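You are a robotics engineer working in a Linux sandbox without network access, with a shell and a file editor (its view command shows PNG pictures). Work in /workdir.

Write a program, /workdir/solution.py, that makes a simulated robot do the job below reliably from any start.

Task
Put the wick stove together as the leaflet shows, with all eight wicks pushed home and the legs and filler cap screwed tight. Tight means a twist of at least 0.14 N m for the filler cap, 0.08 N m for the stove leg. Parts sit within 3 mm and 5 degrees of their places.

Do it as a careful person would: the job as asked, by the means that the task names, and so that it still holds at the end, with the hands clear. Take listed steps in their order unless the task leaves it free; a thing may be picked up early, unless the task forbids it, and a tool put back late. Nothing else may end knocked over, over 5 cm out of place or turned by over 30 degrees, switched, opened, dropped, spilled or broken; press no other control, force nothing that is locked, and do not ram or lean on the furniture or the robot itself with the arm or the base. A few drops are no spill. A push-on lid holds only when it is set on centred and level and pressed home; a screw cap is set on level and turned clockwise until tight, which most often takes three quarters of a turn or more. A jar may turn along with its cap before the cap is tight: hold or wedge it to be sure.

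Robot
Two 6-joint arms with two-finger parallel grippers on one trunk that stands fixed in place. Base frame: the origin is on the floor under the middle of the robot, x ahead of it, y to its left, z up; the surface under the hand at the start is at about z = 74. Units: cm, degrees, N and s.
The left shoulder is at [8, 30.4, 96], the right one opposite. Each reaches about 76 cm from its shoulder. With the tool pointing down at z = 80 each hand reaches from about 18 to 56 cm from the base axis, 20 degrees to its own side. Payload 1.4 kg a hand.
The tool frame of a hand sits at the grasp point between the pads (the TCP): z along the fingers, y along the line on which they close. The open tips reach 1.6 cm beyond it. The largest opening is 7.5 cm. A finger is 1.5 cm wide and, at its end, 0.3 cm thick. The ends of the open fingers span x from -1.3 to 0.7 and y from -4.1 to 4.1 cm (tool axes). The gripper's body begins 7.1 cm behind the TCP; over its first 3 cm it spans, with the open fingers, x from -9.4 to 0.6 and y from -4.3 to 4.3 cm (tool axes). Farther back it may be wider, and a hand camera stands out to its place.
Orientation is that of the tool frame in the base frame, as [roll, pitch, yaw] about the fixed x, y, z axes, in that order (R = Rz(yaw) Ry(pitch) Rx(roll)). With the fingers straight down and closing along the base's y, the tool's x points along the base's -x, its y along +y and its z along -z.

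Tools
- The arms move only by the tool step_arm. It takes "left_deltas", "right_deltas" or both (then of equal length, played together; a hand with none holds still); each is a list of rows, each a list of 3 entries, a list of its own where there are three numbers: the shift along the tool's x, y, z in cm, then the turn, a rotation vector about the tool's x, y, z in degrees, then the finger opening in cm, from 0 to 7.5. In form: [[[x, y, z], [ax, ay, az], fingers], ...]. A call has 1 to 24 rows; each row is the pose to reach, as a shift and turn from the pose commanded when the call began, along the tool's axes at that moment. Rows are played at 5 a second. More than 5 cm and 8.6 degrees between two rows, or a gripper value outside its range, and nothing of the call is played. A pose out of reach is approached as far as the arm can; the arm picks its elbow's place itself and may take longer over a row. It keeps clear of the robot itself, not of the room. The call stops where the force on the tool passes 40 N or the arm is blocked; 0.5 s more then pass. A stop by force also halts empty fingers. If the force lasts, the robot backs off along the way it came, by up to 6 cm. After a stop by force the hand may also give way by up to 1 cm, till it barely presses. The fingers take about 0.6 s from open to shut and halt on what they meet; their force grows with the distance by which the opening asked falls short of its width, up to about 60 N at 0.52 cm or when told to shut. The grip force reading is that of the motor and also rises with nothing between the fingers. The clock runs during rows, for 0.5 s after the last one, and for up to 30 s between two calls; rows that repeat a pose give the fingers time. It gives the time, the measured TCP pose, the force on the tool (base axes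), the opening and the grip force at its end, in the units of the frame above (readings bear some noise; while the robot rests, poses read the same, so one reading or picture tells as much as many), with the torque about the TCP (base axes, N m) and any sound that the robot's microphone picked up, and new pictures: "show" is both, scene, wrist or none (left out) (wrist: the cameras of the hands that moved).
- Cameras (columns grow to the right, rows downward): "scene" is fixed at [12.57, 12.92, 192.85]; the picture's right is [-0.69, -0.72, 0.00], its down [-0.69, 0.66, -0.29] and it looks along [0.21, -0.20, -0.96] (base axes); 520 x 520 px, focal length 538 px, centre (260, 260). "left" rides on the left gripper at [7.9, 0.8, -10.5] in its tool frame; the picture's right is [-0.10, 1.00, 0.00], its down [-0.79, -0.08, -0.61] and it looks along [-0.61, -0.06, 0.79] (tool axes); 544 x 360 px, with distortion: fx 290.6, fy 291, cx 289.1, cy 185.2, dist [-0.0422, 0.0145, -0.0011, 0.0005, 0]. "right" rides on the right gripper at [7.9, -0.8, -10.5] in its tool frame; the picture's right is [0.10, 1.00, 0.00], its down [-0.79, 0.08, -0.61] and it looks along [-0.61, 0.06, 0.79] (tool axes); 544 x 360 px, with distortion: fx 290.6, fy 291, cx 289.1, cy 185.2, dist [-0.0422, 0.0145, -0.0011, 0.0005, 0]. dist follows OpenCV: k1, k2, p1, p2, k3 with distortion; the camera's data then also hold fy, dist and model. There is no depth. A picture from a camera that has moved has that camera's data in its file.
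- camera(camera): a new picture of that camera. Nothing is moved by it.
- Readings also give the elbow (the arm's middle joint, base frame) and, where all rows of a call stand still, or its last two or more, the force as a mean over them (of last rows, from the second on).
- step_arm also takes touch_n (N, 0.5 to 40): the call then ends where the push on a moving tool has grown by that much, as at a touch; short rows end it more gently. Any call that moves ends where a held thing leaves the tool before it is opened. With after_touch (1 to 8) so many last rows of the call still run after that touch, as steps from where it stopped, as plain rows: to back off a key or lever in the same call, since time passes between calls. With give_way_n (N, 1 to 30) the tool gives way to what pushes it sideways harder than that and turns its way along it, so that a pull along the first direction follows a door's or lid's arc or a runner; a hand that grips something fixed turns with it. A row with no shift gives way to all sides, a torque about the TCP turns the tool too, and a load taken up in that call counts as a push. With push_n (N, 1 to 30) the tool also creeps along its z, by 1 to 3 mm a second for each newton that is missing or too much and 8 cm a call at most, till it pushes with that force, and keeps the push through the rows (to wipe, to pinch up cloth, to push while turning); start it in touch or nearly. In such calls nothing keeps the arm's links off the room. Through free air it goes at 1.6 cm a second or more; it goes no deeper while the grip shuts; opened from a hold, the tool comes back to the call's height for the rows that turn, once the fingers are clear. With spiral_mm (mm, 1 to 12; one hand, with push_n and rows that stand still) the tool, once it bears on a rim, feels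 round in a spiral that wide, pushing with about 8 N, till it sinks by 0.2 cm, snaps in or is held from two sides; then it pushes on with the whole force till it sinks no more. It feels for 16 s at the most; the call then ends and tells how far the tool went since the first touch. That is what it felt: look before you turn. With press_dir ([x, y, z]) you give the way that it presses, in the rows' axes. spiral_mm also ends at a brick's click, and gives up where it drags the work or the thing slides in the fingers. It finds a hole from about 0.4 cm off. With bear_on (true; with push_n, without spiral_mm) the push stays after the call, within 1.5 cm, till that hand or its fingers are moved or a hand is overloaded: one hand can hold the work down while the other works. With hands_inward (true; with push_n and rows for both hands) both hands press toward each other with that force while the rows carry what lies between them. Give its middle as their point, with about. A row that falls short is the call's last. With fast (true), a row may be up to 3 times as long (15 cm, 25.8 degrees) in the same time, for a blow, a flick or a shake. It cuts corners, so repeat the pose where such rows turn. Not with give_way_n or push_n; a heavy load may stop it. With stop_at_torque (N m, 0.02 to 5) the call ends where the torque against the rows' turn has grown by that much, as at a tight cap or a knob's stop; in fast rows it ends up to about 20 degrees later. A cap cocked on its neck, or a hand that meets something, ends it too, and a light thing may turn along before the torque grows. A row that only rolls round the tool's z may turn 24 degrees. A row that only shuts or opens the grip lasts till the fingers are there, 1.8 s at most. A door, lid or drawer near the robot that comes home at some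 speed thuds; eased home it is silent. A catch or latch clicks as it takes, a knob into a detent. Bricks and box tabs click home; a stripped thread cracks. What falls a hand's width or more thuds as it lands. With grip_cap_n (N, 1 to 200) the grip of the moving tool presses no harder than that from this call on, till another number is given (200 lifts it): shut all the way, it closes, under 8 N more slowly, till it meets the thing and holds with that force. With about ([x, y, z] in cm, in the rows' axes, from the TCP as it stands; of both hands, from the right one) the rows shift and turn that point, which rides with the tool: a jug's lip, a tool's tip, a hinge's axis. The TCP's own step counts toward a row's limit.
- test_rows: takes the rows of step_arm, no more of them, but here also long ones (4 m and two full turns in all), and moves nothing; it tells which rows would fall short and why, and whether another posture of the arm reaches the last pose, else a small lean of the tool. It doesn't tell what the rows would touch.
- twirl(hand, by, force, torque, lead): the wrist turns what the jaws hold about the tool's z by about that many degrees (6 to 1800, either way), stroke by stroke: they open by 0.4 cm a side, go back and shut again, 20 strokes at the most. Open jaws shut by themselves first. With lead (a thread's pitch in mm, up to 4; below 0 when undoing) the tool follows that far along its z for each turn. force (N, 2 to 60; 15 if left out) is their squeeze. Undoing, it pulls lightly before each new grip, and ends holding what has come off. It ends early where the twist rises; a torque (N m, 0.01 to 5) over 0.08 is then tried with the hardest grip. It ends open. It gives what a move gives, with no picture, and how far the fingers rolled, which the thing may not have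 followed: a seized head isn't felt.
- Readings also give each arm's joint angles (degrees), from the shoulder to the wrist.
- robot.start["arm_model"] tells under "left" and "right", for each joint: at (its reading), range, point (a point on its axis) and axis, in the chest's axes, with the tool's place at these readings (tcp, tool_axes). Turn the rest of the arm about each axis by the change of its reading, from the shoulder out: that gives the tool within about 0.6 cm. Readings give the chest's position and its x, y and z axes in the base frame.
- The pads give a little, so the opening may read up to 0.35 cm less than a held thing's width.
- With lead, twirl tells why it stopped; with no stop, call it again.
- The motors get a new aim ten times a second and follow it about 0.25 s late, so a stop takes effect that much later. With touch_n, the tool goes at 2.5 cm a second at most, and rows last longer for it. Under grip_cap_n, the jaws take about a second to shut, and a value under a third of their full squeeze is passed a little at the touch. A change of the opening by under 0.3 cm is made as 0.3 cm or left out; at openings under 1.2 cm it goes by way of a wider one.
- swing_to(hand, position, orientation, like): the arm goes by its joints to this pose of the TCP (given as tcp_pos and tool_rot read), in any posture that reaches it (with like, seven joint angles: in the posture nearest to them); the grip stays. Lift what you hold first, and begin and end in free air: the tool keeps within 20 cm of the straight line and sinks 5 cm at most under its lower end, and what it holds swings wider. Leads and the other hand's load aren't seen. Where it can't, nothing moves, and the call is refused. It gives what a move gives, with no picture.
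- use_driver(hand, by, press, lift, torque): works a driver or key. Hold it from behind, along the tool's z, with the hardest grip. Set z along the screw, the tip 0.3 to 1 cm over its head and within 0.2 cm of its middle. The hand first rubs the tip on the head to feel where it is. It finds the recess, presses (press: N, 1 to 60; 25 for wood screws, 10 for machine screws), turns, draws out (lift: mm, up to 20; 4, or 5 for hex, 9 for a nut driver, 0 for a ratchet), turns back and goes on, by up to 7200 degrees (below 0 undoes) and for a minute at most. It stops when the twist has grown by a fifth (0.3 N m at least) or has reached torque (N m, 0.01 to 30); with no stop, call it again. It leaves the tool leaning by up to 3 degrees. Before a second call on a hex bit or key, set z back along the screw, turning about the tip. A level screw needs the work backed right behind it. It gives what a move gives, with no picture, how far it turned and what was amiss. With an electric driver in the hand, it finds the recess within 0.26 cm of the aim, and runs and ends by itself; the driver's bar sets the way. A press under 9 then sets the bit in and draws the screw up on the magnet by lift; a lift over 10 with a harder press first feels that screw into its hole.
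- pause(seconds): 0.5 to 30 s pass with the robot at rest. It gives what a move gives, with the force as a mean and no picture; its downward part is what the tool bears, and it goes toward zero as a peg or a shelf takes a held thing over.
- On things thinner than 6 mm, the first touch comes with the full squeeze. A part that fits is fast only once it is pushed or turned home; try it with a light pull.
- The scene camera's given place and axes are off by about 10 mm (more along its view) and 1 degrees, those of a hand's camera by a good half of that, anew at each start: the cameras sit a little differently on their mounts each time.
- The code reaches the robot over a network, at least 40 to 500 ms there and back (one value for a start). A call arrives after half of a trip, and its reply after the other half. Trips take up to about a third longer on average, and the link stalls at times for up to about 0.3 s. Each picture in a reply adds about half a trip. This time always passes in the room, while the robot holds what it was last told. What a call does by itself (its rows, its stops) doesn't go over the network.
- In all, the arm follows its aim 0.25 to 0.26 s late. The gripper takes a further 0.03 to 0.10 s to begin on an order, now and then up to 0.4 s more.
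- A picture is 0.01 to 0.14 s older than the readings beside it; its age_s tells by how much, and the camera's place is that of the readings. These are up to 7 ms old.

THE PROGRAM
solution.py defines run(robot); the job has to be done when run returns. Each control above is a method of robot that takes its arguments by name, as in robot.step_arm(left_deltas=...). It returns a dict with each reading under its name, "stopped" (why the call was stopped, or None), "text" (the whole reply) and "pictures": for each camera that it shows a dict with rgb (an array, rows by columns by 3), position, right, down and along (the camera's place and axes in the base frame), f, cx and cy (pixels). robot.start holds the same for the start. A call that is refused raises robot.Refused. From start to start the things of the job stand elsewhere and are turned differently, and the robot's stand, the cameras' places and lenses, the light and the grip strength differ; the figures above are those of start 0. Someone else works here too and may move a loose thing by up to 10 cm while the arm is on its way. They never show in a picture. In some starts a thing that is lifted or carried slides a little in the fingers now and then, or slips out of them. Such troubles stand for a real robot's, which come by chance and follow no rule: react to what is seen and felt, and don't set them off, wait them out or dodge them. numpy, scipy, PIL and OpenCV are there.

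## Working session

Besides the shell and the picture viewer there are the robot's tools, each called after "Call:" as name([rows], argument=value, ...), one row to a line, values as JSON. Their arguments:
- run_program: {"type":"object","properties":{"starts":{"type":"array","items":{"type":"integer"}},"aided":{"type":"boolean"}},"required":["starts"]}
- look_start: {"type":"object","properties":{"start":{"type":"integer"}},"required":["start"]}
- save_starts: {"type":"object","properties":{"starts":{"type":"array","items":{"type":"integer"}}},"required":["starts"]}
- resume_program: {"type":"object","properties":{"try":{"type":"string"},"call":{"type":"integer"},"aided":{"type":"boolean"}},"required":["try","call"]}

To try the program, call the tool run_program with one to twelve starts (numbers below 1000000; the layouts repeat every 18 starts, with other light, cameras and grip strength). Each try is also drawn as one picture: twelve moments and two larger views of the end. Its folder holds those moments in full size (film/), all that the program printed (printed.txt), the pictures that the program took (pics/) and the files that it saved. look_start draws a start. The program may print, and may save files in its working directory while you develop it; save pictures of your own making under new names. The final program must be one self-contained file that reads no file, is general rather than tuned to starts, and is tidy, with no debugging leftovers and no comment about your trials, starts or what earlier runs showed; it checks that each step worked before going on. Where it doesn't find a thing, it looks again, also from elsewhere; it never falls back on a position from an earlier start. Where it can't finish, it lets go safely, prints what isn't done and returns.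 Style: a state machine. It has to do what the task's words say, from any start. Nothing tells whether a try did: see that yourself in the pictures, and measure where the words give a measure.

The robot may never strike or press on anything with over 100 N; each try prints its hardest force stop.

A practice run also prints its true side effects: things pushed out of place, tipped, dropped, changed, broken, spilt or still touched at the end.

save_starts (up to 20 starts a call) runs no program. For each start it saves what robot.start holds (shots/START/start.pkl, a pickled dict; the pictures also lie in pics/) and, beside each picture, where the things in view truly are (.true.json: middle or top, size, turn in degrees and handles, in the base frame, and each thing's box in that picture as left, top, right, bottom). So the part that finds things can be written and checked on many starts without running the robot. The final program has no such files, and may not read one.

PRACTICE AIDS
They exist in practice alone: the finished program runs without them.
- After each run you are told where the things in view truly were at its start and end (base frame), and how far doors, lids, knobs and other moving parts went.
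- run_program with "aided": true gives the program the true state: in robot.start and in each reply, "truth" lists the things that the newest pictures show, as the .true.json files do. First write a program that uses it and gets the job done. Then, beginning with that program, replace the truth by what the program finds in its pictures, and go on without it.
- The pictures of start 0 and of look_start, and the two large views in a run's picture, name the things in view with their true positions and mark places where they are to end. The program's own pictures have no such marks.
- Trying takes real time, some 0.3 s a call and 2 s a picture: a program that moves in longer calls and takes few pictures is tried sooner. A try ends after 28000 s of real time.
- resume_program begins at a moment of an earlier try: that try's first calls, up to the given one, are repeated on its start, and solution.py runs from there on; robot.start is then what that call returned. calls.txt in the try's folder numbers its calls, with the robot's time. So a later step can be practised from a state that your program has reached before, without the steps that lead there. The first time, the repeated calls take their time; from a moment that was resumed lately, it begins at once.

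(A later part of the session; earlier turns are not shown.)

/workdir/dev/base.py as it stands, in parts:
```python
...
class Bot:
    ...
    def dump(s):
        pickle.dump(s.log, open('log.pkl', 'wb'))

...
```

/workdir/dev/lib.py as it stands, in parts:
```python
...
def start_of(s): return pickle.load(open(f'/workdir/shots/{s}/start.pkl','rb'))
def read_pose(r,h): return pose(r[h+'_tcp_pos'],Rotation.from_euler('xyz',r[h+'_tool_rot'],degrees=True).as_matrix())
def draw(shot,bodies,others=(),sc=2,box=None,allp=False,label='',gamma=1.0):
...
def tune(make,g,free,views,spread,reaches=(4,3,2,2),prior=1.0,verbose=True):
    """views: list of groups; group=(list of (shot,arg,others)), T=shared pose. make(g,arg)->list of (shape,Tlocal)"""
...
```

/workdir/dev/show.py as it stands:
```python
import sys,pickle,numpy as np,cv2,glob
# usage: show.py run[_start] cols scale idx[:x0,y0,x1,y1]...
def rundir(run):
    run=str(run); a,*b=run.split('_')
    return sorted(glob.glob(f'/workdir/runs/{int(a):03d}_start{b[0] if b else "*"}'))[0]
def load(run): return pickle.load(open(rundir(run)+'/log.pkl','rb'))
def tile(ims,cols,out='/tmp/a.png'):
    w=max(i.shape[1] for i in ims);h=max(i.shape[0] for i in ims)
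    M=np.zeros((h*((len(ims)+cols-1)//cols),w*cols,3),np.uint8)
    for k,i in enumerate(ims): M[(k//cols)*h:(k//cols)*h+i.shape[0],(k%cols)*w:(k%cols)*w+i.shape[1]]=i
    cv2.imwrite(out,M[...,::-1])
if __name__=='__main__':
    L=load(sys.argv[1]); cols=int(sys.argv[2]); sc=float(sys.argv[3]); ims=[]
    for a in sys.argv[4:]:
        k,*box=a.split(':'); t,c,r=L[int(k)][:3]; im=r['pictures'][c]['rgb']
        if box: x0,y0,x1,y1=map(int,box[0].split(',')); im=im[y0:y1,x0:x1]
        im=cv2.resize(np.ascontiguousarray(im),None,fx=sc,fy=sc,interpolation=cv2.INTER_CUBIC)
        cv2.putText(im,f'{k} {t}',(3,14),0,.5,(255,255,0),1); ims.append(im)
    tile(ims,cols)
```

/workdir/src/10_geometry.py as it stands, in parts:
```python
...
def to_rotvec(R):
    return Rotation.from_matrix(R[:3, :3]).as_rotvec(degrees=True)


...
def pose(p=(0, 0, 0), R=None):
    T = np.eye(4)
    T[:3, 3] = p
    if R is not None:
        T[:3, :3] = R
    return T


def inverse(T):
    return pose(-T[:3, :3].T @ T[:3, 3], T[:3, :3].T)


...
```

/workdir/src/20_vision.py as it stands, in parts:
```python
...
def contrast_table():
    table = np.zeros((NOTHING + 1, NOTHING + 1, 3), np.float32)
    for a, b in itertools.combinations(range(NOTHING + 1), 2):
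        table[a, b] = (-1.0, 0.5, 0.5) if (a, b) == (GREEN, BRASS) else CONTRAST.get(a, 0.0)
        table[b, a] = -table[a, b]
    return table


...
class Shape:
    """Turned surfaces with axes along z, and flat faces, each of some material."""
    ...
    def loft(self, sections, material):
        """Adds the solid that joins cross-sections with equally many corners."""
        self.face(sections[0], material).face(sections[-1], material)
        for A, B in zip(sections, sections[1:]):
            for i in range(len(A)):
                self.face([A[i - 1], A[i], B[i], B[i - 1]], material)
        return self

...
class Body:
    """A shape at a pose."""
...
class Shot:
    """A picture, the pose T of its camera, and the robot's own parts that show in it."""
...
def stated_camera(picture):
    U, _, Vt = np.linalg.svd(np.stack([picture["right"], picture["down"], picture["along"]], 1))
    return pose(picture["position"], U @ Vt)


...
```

View /tmp/a.png

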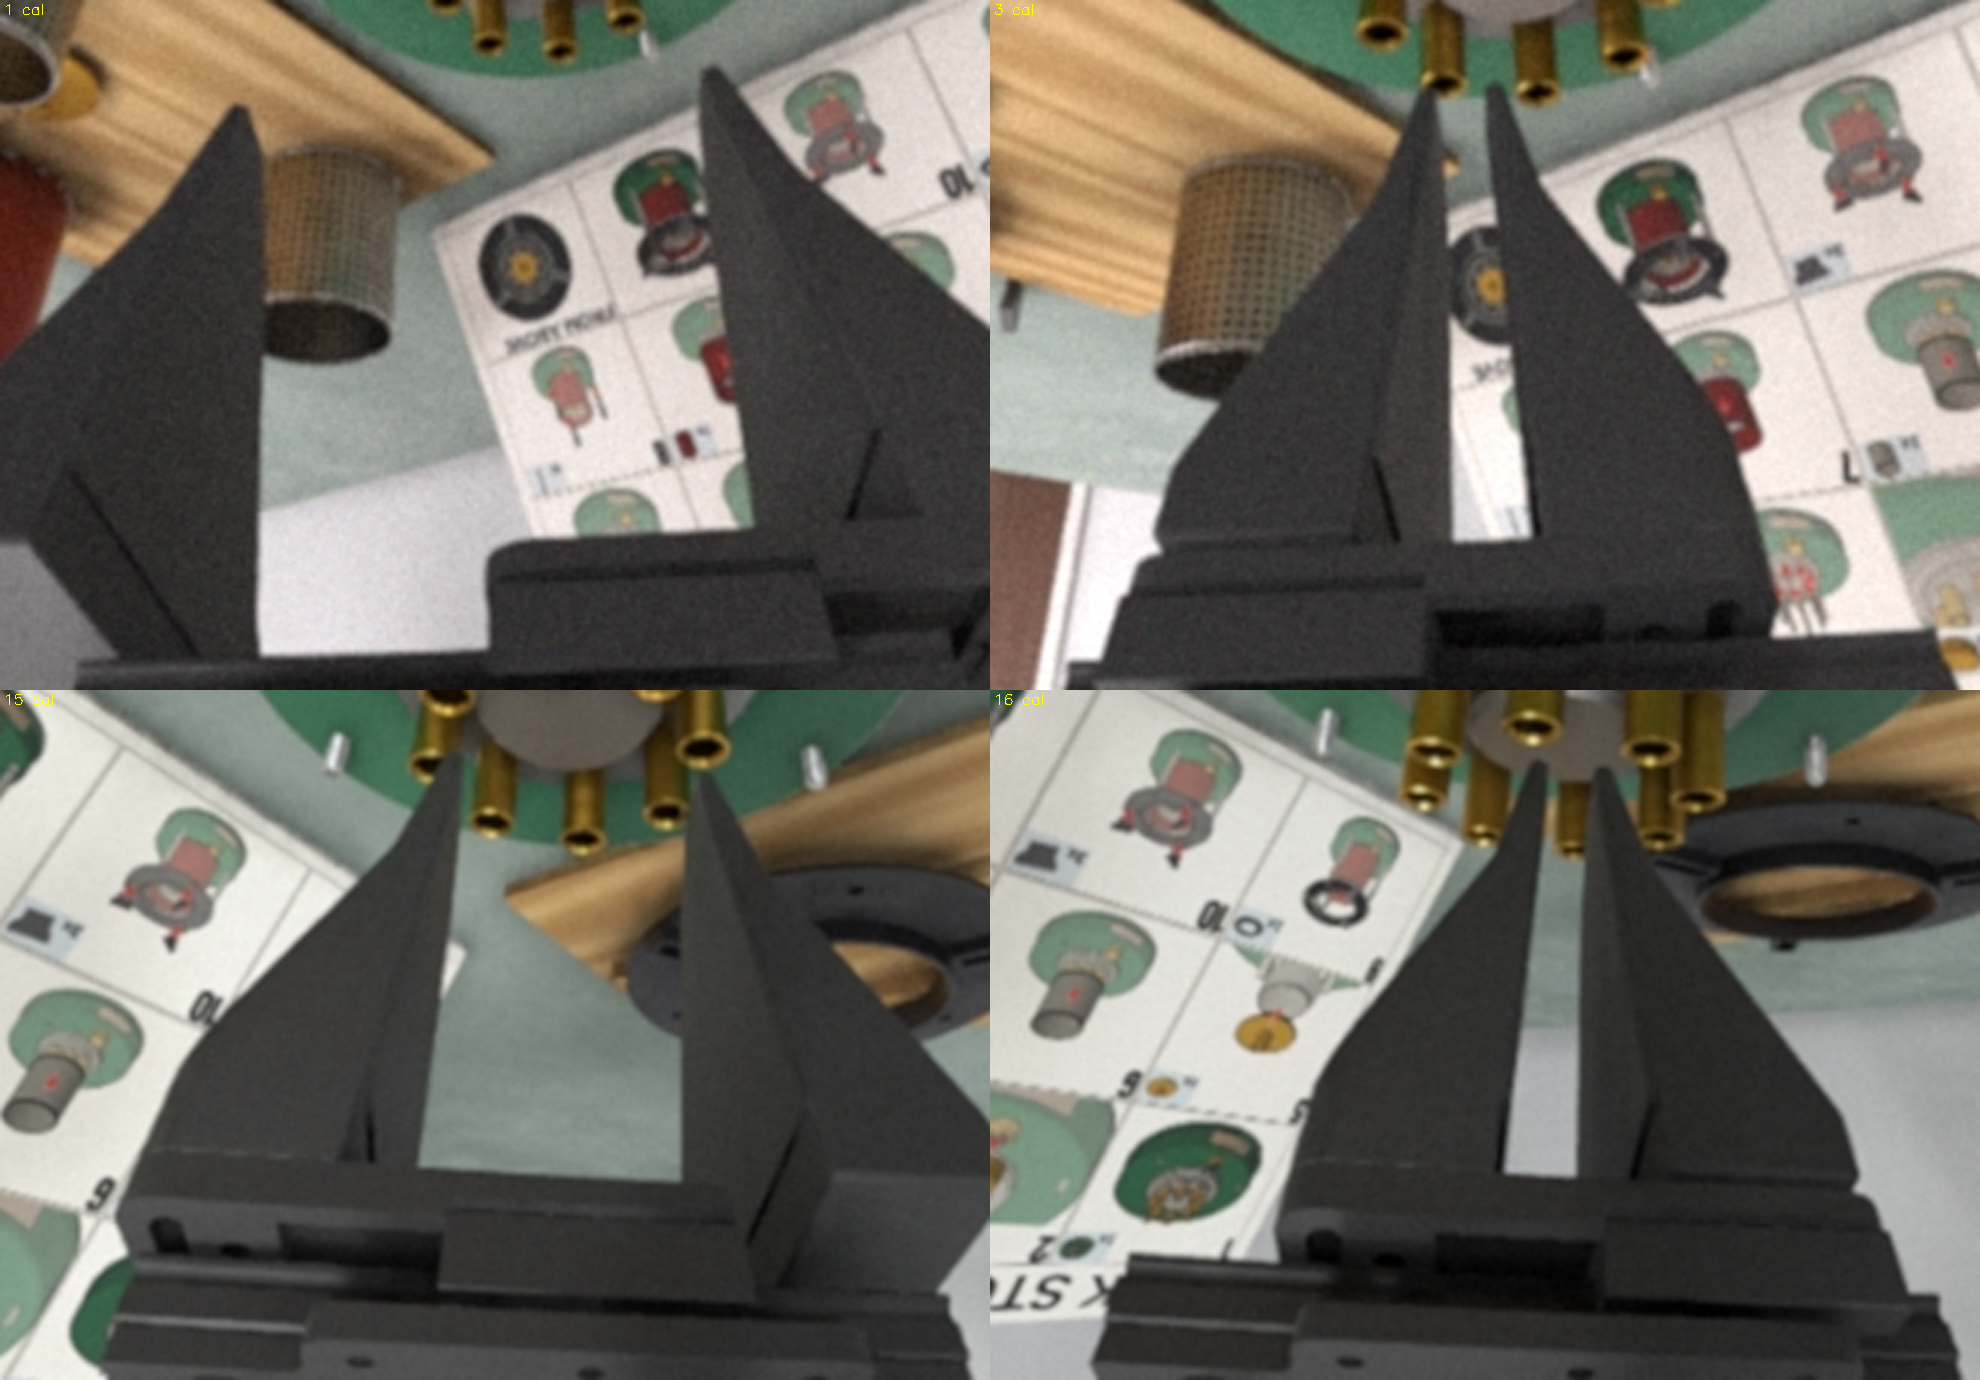

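```bash
cd /workdir && cat > dev/t_fing.py <<'E'
exec(open('/workdir/dev/lib.py').read())
NL=4
def secs(g,side,opening):
    out=[]
    for k in range(NL):
        z,xf,t,zb,xb,gb,gf=(g[n+str(k)] for n in ('z','xf','t','zb','xb','gb','gf'))
        o=opening/2
        out.append([(xf,side*(o+gf),z),(xf,side*(o+t),z),(xb,side*(o+gb+.1),zb),(xb,side*(o+gb),zb)])
    return out
def make_fingers(g,opening): return [(Shape(.2).loft(secs(g,s,opening),FINGER),np.eye(4)) for s in (-1,1)]
g={}
for k,row in enumerate([(1.15,.6,.24,1.15,-.62,0,0),(-1.48,.6,.71,-1.48,-2.58,0,0),(-5,.6,2.17,-4.5,-5.5,0,0),(-6.3,.6,2.6,-6.3,-7.5,0,0)]):
    g.update({n+str(k):v for n,v in zip(('z','xf','t','zb','xb','gb','gf'),row)})
PALM=Shape().box((-9,-9,-9),(.9,9,-6.0),FINGER)
def shot_in_tool(r,c):
    p=r['pictures'][c]; return Shot(p,inverse(read_pose(r,c))@stated_camera(p))
if __name__=='__main__':
    CONTRAST[FINGER]=(-.5,-.5,-.5); EDGE_CONTRAST[:]=contrast_table()
    views=[]
    for s in (1,2,9,10):
        L=load(f'6_{s}')
        for h in ('left','right'):
            R=[r for t,c,r in L if c==h and t=='cal'][:9]
            v=dict(T=np.eye(4),shots=[(shot_in_tool(r,h),round(r[h+'_opening'],2),[]) for r in R],keep=lambda p:p[:,1]<295,name=(s,h)); views.append(v)
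            sh=[a[0] for a in v['shots'] if a[1]>7.4]; B=[Body(*f) for f in make_fingers(g,7.5)]
            F=fit(sh,B,[.4,.4,.4,.6,.6,.6],[Body(PALM,np.eye(4))],frame=pose(sh[0].eye),jump=24,reaches=(10,6,4,3,2,2)); v['T']=B[0].T; print(s,h,F.agreement,v['T'][:3,3],to_rotvec(v['T']))
    for v in views:
        # poses are about the camera, prior mean = stated mount
        v['x']=np.r_[v['T'][:3,3],to_rotvec(v['T'])]
    free=['z0','xf0','t0','zb0','xb0','z1','xf1','t1','xb1','z2','xf2','t2','xb2','xf3','t3','xb3','gb0','gb1','gb2','gb3']
    g=tune(make_fingers,g,free,views,[.4,.4,.4,.6,.6,.6],reaches=(8,6,4,3,2,2),prior=.5)
    ims=[]
    for v in views:
        print(v['name'],v['T'][:3,3],to_rotvec(v['T']))
    for v in views[::3]:
        for sh,o,_ in v['shots'][:3]: ims.append(draw(sh,[Body(s,v['T']@T) for s,T in make_fingers(g,o)],sc=1.6,box=(80,130,480,330),gamma=.6))
    tile(ims,3); pickle.dump(g,open('/tmp/gf.pkl','wb'))
E
time python3 dev/t_fing.py
```

```text
1 left 0.7390396659707724 [-0.17 -0.74  1.18] [ 0.33  0.11 -0.2 ]
1 right 0.8438228438228438 [-0.42 -0.12  0.45] [ 0.29 -0.25  0.7 ]
2 left 0.7847222222222222 [ 0.1  -0.08  0.2 ] [-0.14 -0.23 -0.27]
2 right 0.8059360730593608 [ 0.58  0.64 -0.01] [-0.17  0.2  -0.04]
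9 left 0.7995391705069125 [-0.36  0.61  0.6 ] [-0.28  0.39 -0.62]
9 right 0.7662337662337663 [-0.14  0.33  0.89] [ 0.07 -0.03  0.23]
10 left 0.7939110070257611 [-0.25 -0.1   0.35] [-0.41 -0.26  0.01]
10 right 0.7756410256410257 [-0.45  0.2   1.09] [ 0.11 -0.57  0.35]
8 med 0.65 {'z0': 1.27, 'xf0': 0.61, 't0': 0.26, 'zb0': 1.23, 'xb0': -0.65, 'z1': -1.36, 'xf1': 0.56, 't1': 0.76, 'xb1': -2.99, 'z2': -5.23, 'xf2': 0.56, 't2': 2.36, 'xb2': -5.96, 'xf3': 0.69, 't3': 2.5, 'xb3': -7.93, 'gb0': 0.0, 'gb1': 0.07, 'gb2': 0.3, 'gb3': 0.48}
6 med 0.43 {'z0': 1.32, 'xf0': 0.51, 't0': 0.26, 'zb0': 1.26, 'xb0': -0.79, 'z1': -1.3, 'xf1': 0.46, 't1': 0.76, 'xb1': -3.13, 'z2': -5.23, 'xf2': 0.49, 't2': 2.37, 'xb2': -6.02, 'xf3': 0.63, 't3': 2.45, 'xb3': -8.13, 'gb0': 0.0, 'gb1': 0.08, 'gb2': 0.33, 'gb3': 1.29}
4 med 0.37 {'z0': 1.33, 'xf0': 0.5, 't0': 0.26, 'zb0': 1.26, 'xb0': -0.81, 'z1': -1.29, 'xf1': 0.45, 't1': 0.76, 'xb1': -3.15, 'z2': -5.25, 'xf2': 0.48, 't2': 2.38, 'xb2': -6.01, 'xf3': 0.61, 't3': 2.44, 'xb3': -8.21, 'gb0': 0.0, 'gb1': 0.09, 'gb2': 0.32, 'gb3': 2.03}
3 med 0.36 {'z0': 1.34, 'xf0': 0.5, 't0': 0.26, 'zb0': 1.26, 'xb0': -0.82, 'z1': -1.29, 'xf1': 0.45, 't1': 0.76, 'xb1': -3.15, 'z2': -5.26, 'xf2': 0.49, 't2': 2.39, 'xb2': -6.0, 'xf3': 0.59, 't3': 2.44, 'xb3': -8.22, 'gb0': 0.0, 'gb1': 0.09, 'gb2': 0.32, 'gb3': 2.44}
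2 med 0.36 {'z0': 1.35, 'xf0': 0.46, 't0': 0.27, 'zb0': 1.25, 'xb0': -0.86, 'z1': -1.29, 'xf1': 0.42, 't1': 0.76, 'xb1': -3.18, 'z2': -5.28, 'xf2': 0.45, 't2': 2.39, 'xb2': -6.03, 'xf3': 0.55, 't3': 2.43, 'xb3': -8.22, 'gb0': 0.0, 'gb1': 0.09, 'gb2': 0.32, 'gb3': 2.85}
2 med 0.36 {'z0': 1.35, 'xf0': 0.44, 't0': 0.27, 'zb0': 1.24, 'xb0': -0.89, 'z1': -1.3, 'xf1': 0.4, 't1': 0.76, 'xb1': -3.19, 'z2': -5.31, 'xf2': 0.43, 't2': 2.4, 'xb2': -6.05, 'xf3': 0.53, 't3': 2.43, 'xb3': -8.18, 'gb0': 0.0, 'gb1': 0.09, 'gb2': 0.32, 'gb3': 3.43}
(1, 'left') [-0.05 -0.76  1.07] [ 0.44  0.2  -0.09]
(1, 'right') [-0.29 -0.12  0.34] [ 0.29 -0.07  0.63]
(2, 'left') [ 0.23 -0.06  0.07] [-0.01 -0.09  0.16]
(2, 'right') [ 0.73  0.64 -0.19] [-0.24  0.27 -0.13]
(9, 'left') [-0.23  0.6   0.43] [-0.05  0.47 -0.28]
(9, 'right') [0.01 0.3  0.79] [-0.17  0.15 -0.41]
(10, 'left') [-0.13 -0.12  0.21] [-0.43 -0.13  0.02]
(10, 'right') [-0.31  0.2   0.95] [ 0.11 -0.4   0.28]
real	0m21.432s
user	0m21.069s
sys	0m0.505s
```

View /tmp/a.png

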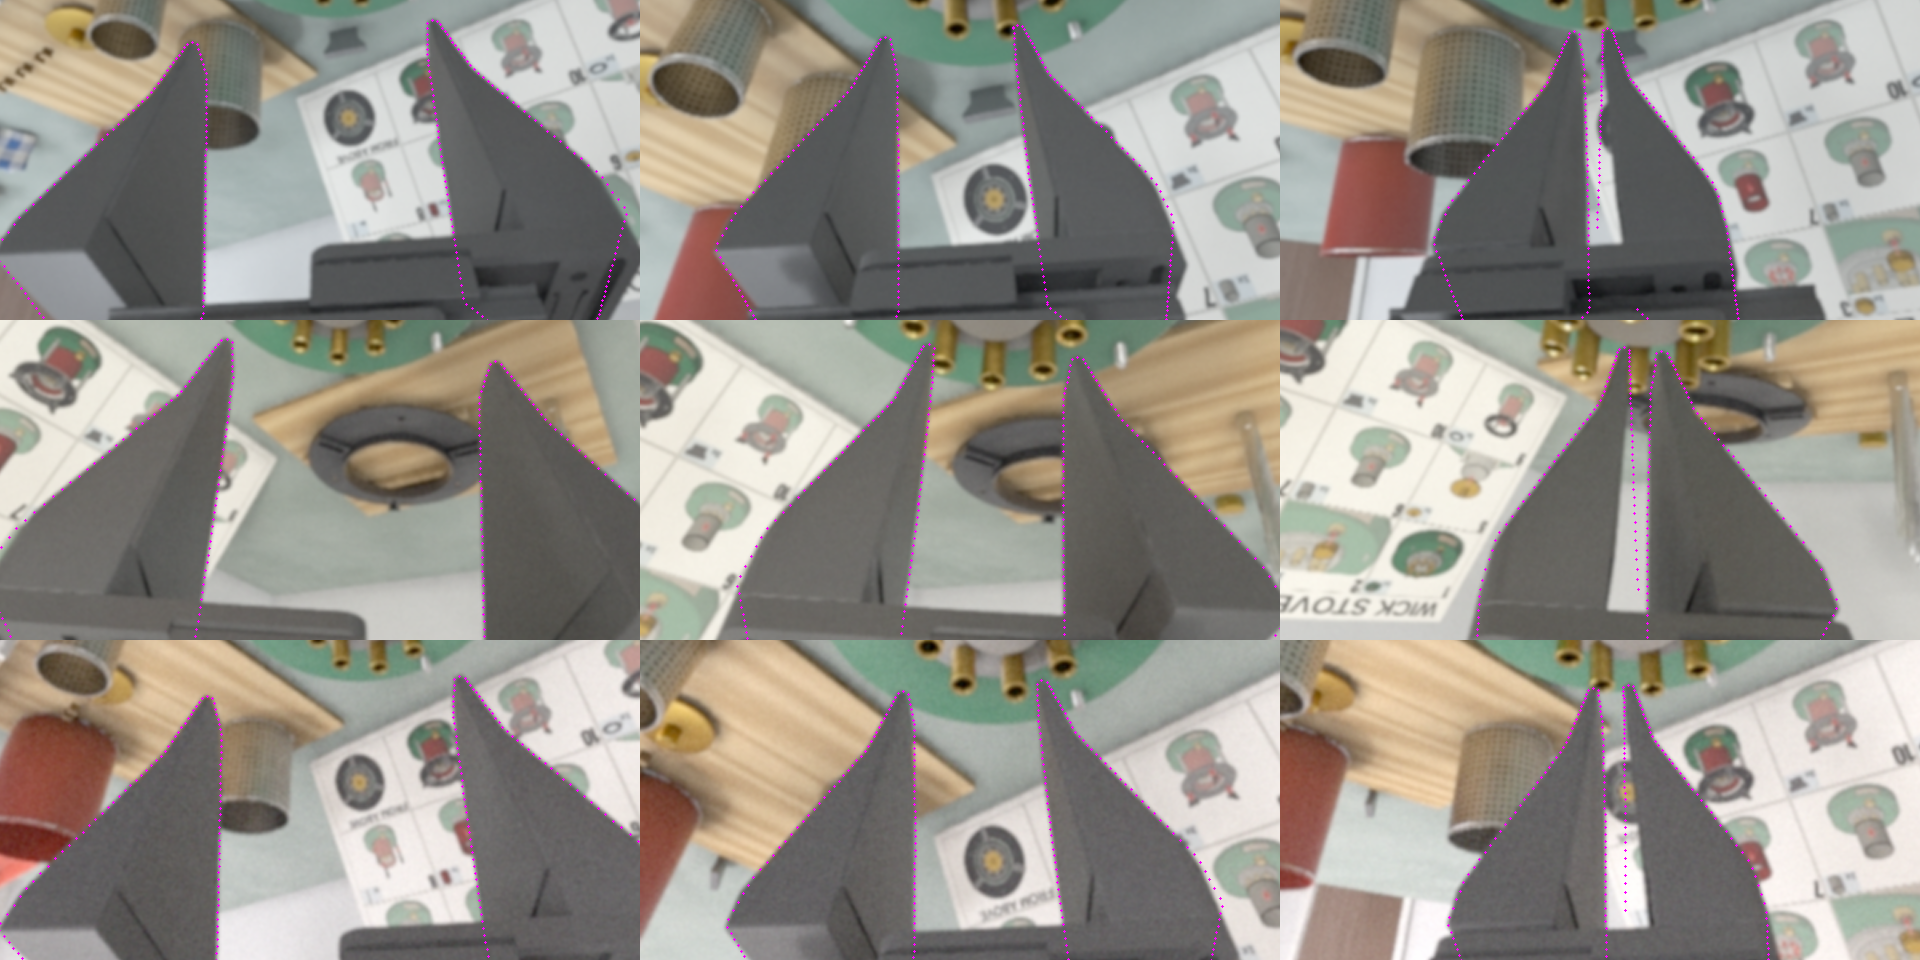

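```bash
cd /workdir && cat > dev/t_fing2.py <<'E'
__name__='x'
exec(open('/workdir/dev/t_fing.py').read())
g=pickle.load(open('/tmp/gf.pkl','rb'))
for k in g:
    if k[0]=='z': g[k]+=.25
    if k[0]=='x': g[k]+=.15
g.update(z0=1.6,xf0=.6,gb3=.42,gf1=.1,gf2=.35,gf3=.42,z3=-6.05,zb3=-6.05)
CONTRAST[FINGER]=(-.5,-.5,-.5); EDGE_CONTRAST[:]=contrast_table()
views=[]
def below(shot):
    return lambda p: p[:,1]<285
for s in (1,2,9,10):
    L=load(f'6_{s}')
    for h in ('left','right'):
        R=[r for t,c,r in L if c==h and t=='cal'][:9]
        v=dict(T=np.eye(4),shots=[(shot_in_tool(r,h),round(r[h+'_opening'],2),[]) for r in R],keep=lambda p:p[:,1]<275,name=(s,h)); views.append(v)
        sh=[a[0] for a in v['shots'] if a[1]>7.4]; B=[Body(*f) for f in make_fingers(g,7.5)]
        F=fit(sh,B,[.4,.4,.4,.6,.6,.6],[Body(PALM,np.eye(4))],frame=pose(sh[0].eye),jump=24,reaches=(10,6,4,3,2,2)); v['T']=B[0].T
free=['t0','zb0','xb0','z1','xf1','t1','xb1','z2','xf2','t2','xb2','gb0','gb1','gb2','gf0','gf1','gf2']
g=tune(make_fingers,g,free,views,[.4,.4,.4,.6,.6,.6],reaches=(8,6,4,3,2,2,2),prior=.5)
ims=[]
for v in views: print(v['name'],v['T'][:3,3],to_rotvec(v['T']))
for v in views[::3]:
    for sh,o,_ in v['shots'][:3]: ims.append(draw(sh,[Body(s,v['T']@T) for s,T in make_fingers(g,o)],sc=2.2,box=(140,130,420,300),gamma=.6))
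tile(ims,3); pickle.dump(g,open('/tmp/gf2.pkl','wb')); print({k:round(v,2) for k,v in g.items()})
A=[]
for s in range(18):
    r=start_of(s)
    for h in ('left','right'):
        sh=shot_in_tool(r,h); B=[Body(*f) for f in make_fingers(g,7.5)]
        F=fit([sh],B,[.4,.4,.4,.6,.6,.6],[Body(PALM,np.eye(4))],frame=pose(sh.eye),jump=24,reaches=(10,6,4,3,2,2)); M=inverse(pose(sh.eye))@B[0].T@pose(sh.eye)
        A.append(np.r_[F.agreement,M[:3,3],to_rotvec(M)])
A=np.array(A); print(A[:,0]); print(A[A[:,0]>.7].mean(0),A[A[:,0]>.7].std(0))
E
time python3 dev/t_fing2.py
```

```text
8 med 0.41 {'t0': 0.28, 'zb0': 1.39, 'xb0': -0.7, 'z1': -1.1, 'xf1': 0.62, 't1': 0.76, 'xb1': -3.0, 'z2': -5.05, 'xf2': 0.66, 't2': 2.39, 'xb2': -5.65, 'gb0': -0.01, 'gb1': 0.1, 'gb2': 0.32, 'gf0': 0.01, 'gf1': 0.08, 'gf2': 0.35}
6 med 0.35 {'t0': 0.28, 'zb0': 1.4, 'xb0': -0.57, 'z1': -1.08, 'xf1': 0.63, 't1': 0.75, 'xb1': -3.0, 'z2': -5.02, 'xf2': 0.69, 't2': 2.38, 'xb2': -5.63, 'gb0': -0.01, 'gb1': 0.1, 'gb2': 0.32, 'gf0': 0.01, 'gf1': 0.08, 'gf2': 0.35}
4 med 0.34 {'t0': 0.28, 'zb0': 1.43, 'xb0': -0.64, 'z1': -1.08, 'xf1': 0.64, 't1': 0.75, 'xb1': -3.0, 'z2': -5.0, 'xf2': 0.71, 't2': 2.37, 'xb2': -5.62, 'gb0': -0.0, 'gb1': 0.1, 'gb2': 0.32, 'gf0': 0.01, 'gf1': 0.08, 'gf2': 0.35}
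3 med 0.33 {'t0': 0.28, 'zb0': 1.43, 'xb0': -0.66, 'z1': -1.09, 'xf1': 0.64, 't1': 0.75, 'xb1': -2.99, 'z2': -4.99, 'xf2': 0.71, 't2': 2.37, 'xb2': -5.62, 'gb0': -0.0, 'gb1': 0.1, 'gb2': 0.32, 'gf0': 0.01, 'gf1': 0.08, 'gf2': 0.34}
2 med 0.33 {'t0': 0.28, 'zb0': 1.42, 'xb0': -0.67, 'z1': -1.09, 'xf1': 0.64, 't1': 0.75, 'xb1': -2.99, 'z2': -4.98, 'xf2': 0.71, 't2': 2.36, 'xb2': -5.61, 'gb0': -0.0, 'gb1': 0.1, 'gb2': 0.32, 'gf0': 0.01, 'gf1': 0.08, 'gf2': 0.34}
2 med 0.33 {'t0': 0.28, 'zb0': 1.42, 'xb0': -0.68, 'z1': -1.09, 'xf1': 0.65, 't1': 0.75, 'xb1': -2.99, 'z2': -4.97, 'xf2': 0.71, 't2': 2.36, 'xb2': -5.61, 'gb0': -0.0, 'gb1': 0.1, 'gb2': 0.32, 'gf0': 0.01, 'gf1': 0.08, 'gf2': 0.34}
2 med 0.33 {'t0': 0.28, 'zb0': 1.41, 'xb0': -0.69, 'z1': -1.09, 'xf1': 0.65, 't1': 0.75, 'xb1': -2.99, 'z2': -4.96, 'xf2': 0.71, 't2': 2.36, 'xb2': -5.61, 'gb0': -0.0, 'gb1': 0.1, 'gb2': 0.32, 'gf0': 0.01, 'gf1': 0.08, 'gf2': 0.34}
(1, 'left') [-0.26 -0.76  0.85] [ 0.52  1.01 -0.01]
(1, 'right') [-0.5  -0.11  0.13] [0.24 0.7  0.74]
(2, 'left') [ 0.02 -0.06 -0.14] [0.08 0.76 0.14]
(2, 'right') [ 0.52  0.64 -0.4 ] [-0.34  1.12 -0.16]
(9, 'left') [-0.45  0.6   0.24] [-0.06  1.36 -0.41]
(9, 'right') [-0.21  0.3   0.6 ] [-0.24  1.02 -0.47]
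(10, 'left') [-0.34 -0.12 -0.01] [-0.35  0.68  0.  ]
(10, 'right') [-0.53  0.2   0.76] [0.04 0.43 0.25]
{'z0': 1.6, 'xf0': 0.6, 't0': 0.28, 'zb0': 1.41, 'xb0': -0.69, 'gb0': -0.0, 'gf0': 0.01, 'z1': -1.09, 'xf1': 0.65, 't1': 0.75, 'zb1': -1.23, 'xb1': -2.99, 'gb1': 0.1, 'gf1': 0.08, 'z2': -4.96, 'xf2': 0.71, 't2': 2.36, 'zb2': -4.25, 'xb2': -5.61, 'gb2': 0.32, 'gf2': 0.34, 'z3': -6.05, 'xf3': 0.68, 't3': 2.43, 'zb3': -6.05, 'xb3': -8.03, 'gb3': 0.42, 'gf3': 0.42}
[0.88 0.78 0.83 0.83 0.82 0.82 0.8  0.83 0.76 0.78 0.77 0.91 0.82 0.99 0.81 0.72 0.73 0.92 0.84 0.85 0.89 0.74 0.86 0.94 0.9  0.78 0.81 0.71 0.9  0.53 0.89 0.46 0.82 0.91 0.79 0.8 ]
[ 0.83 -0.24  0.09 -0.06  0.    0.77  0.02] [0.07 0.48 0.35 0.6  0.3  0.29 0.33]
real	0m24.142s
user	0m23.718s
sys	0m0.535s
```

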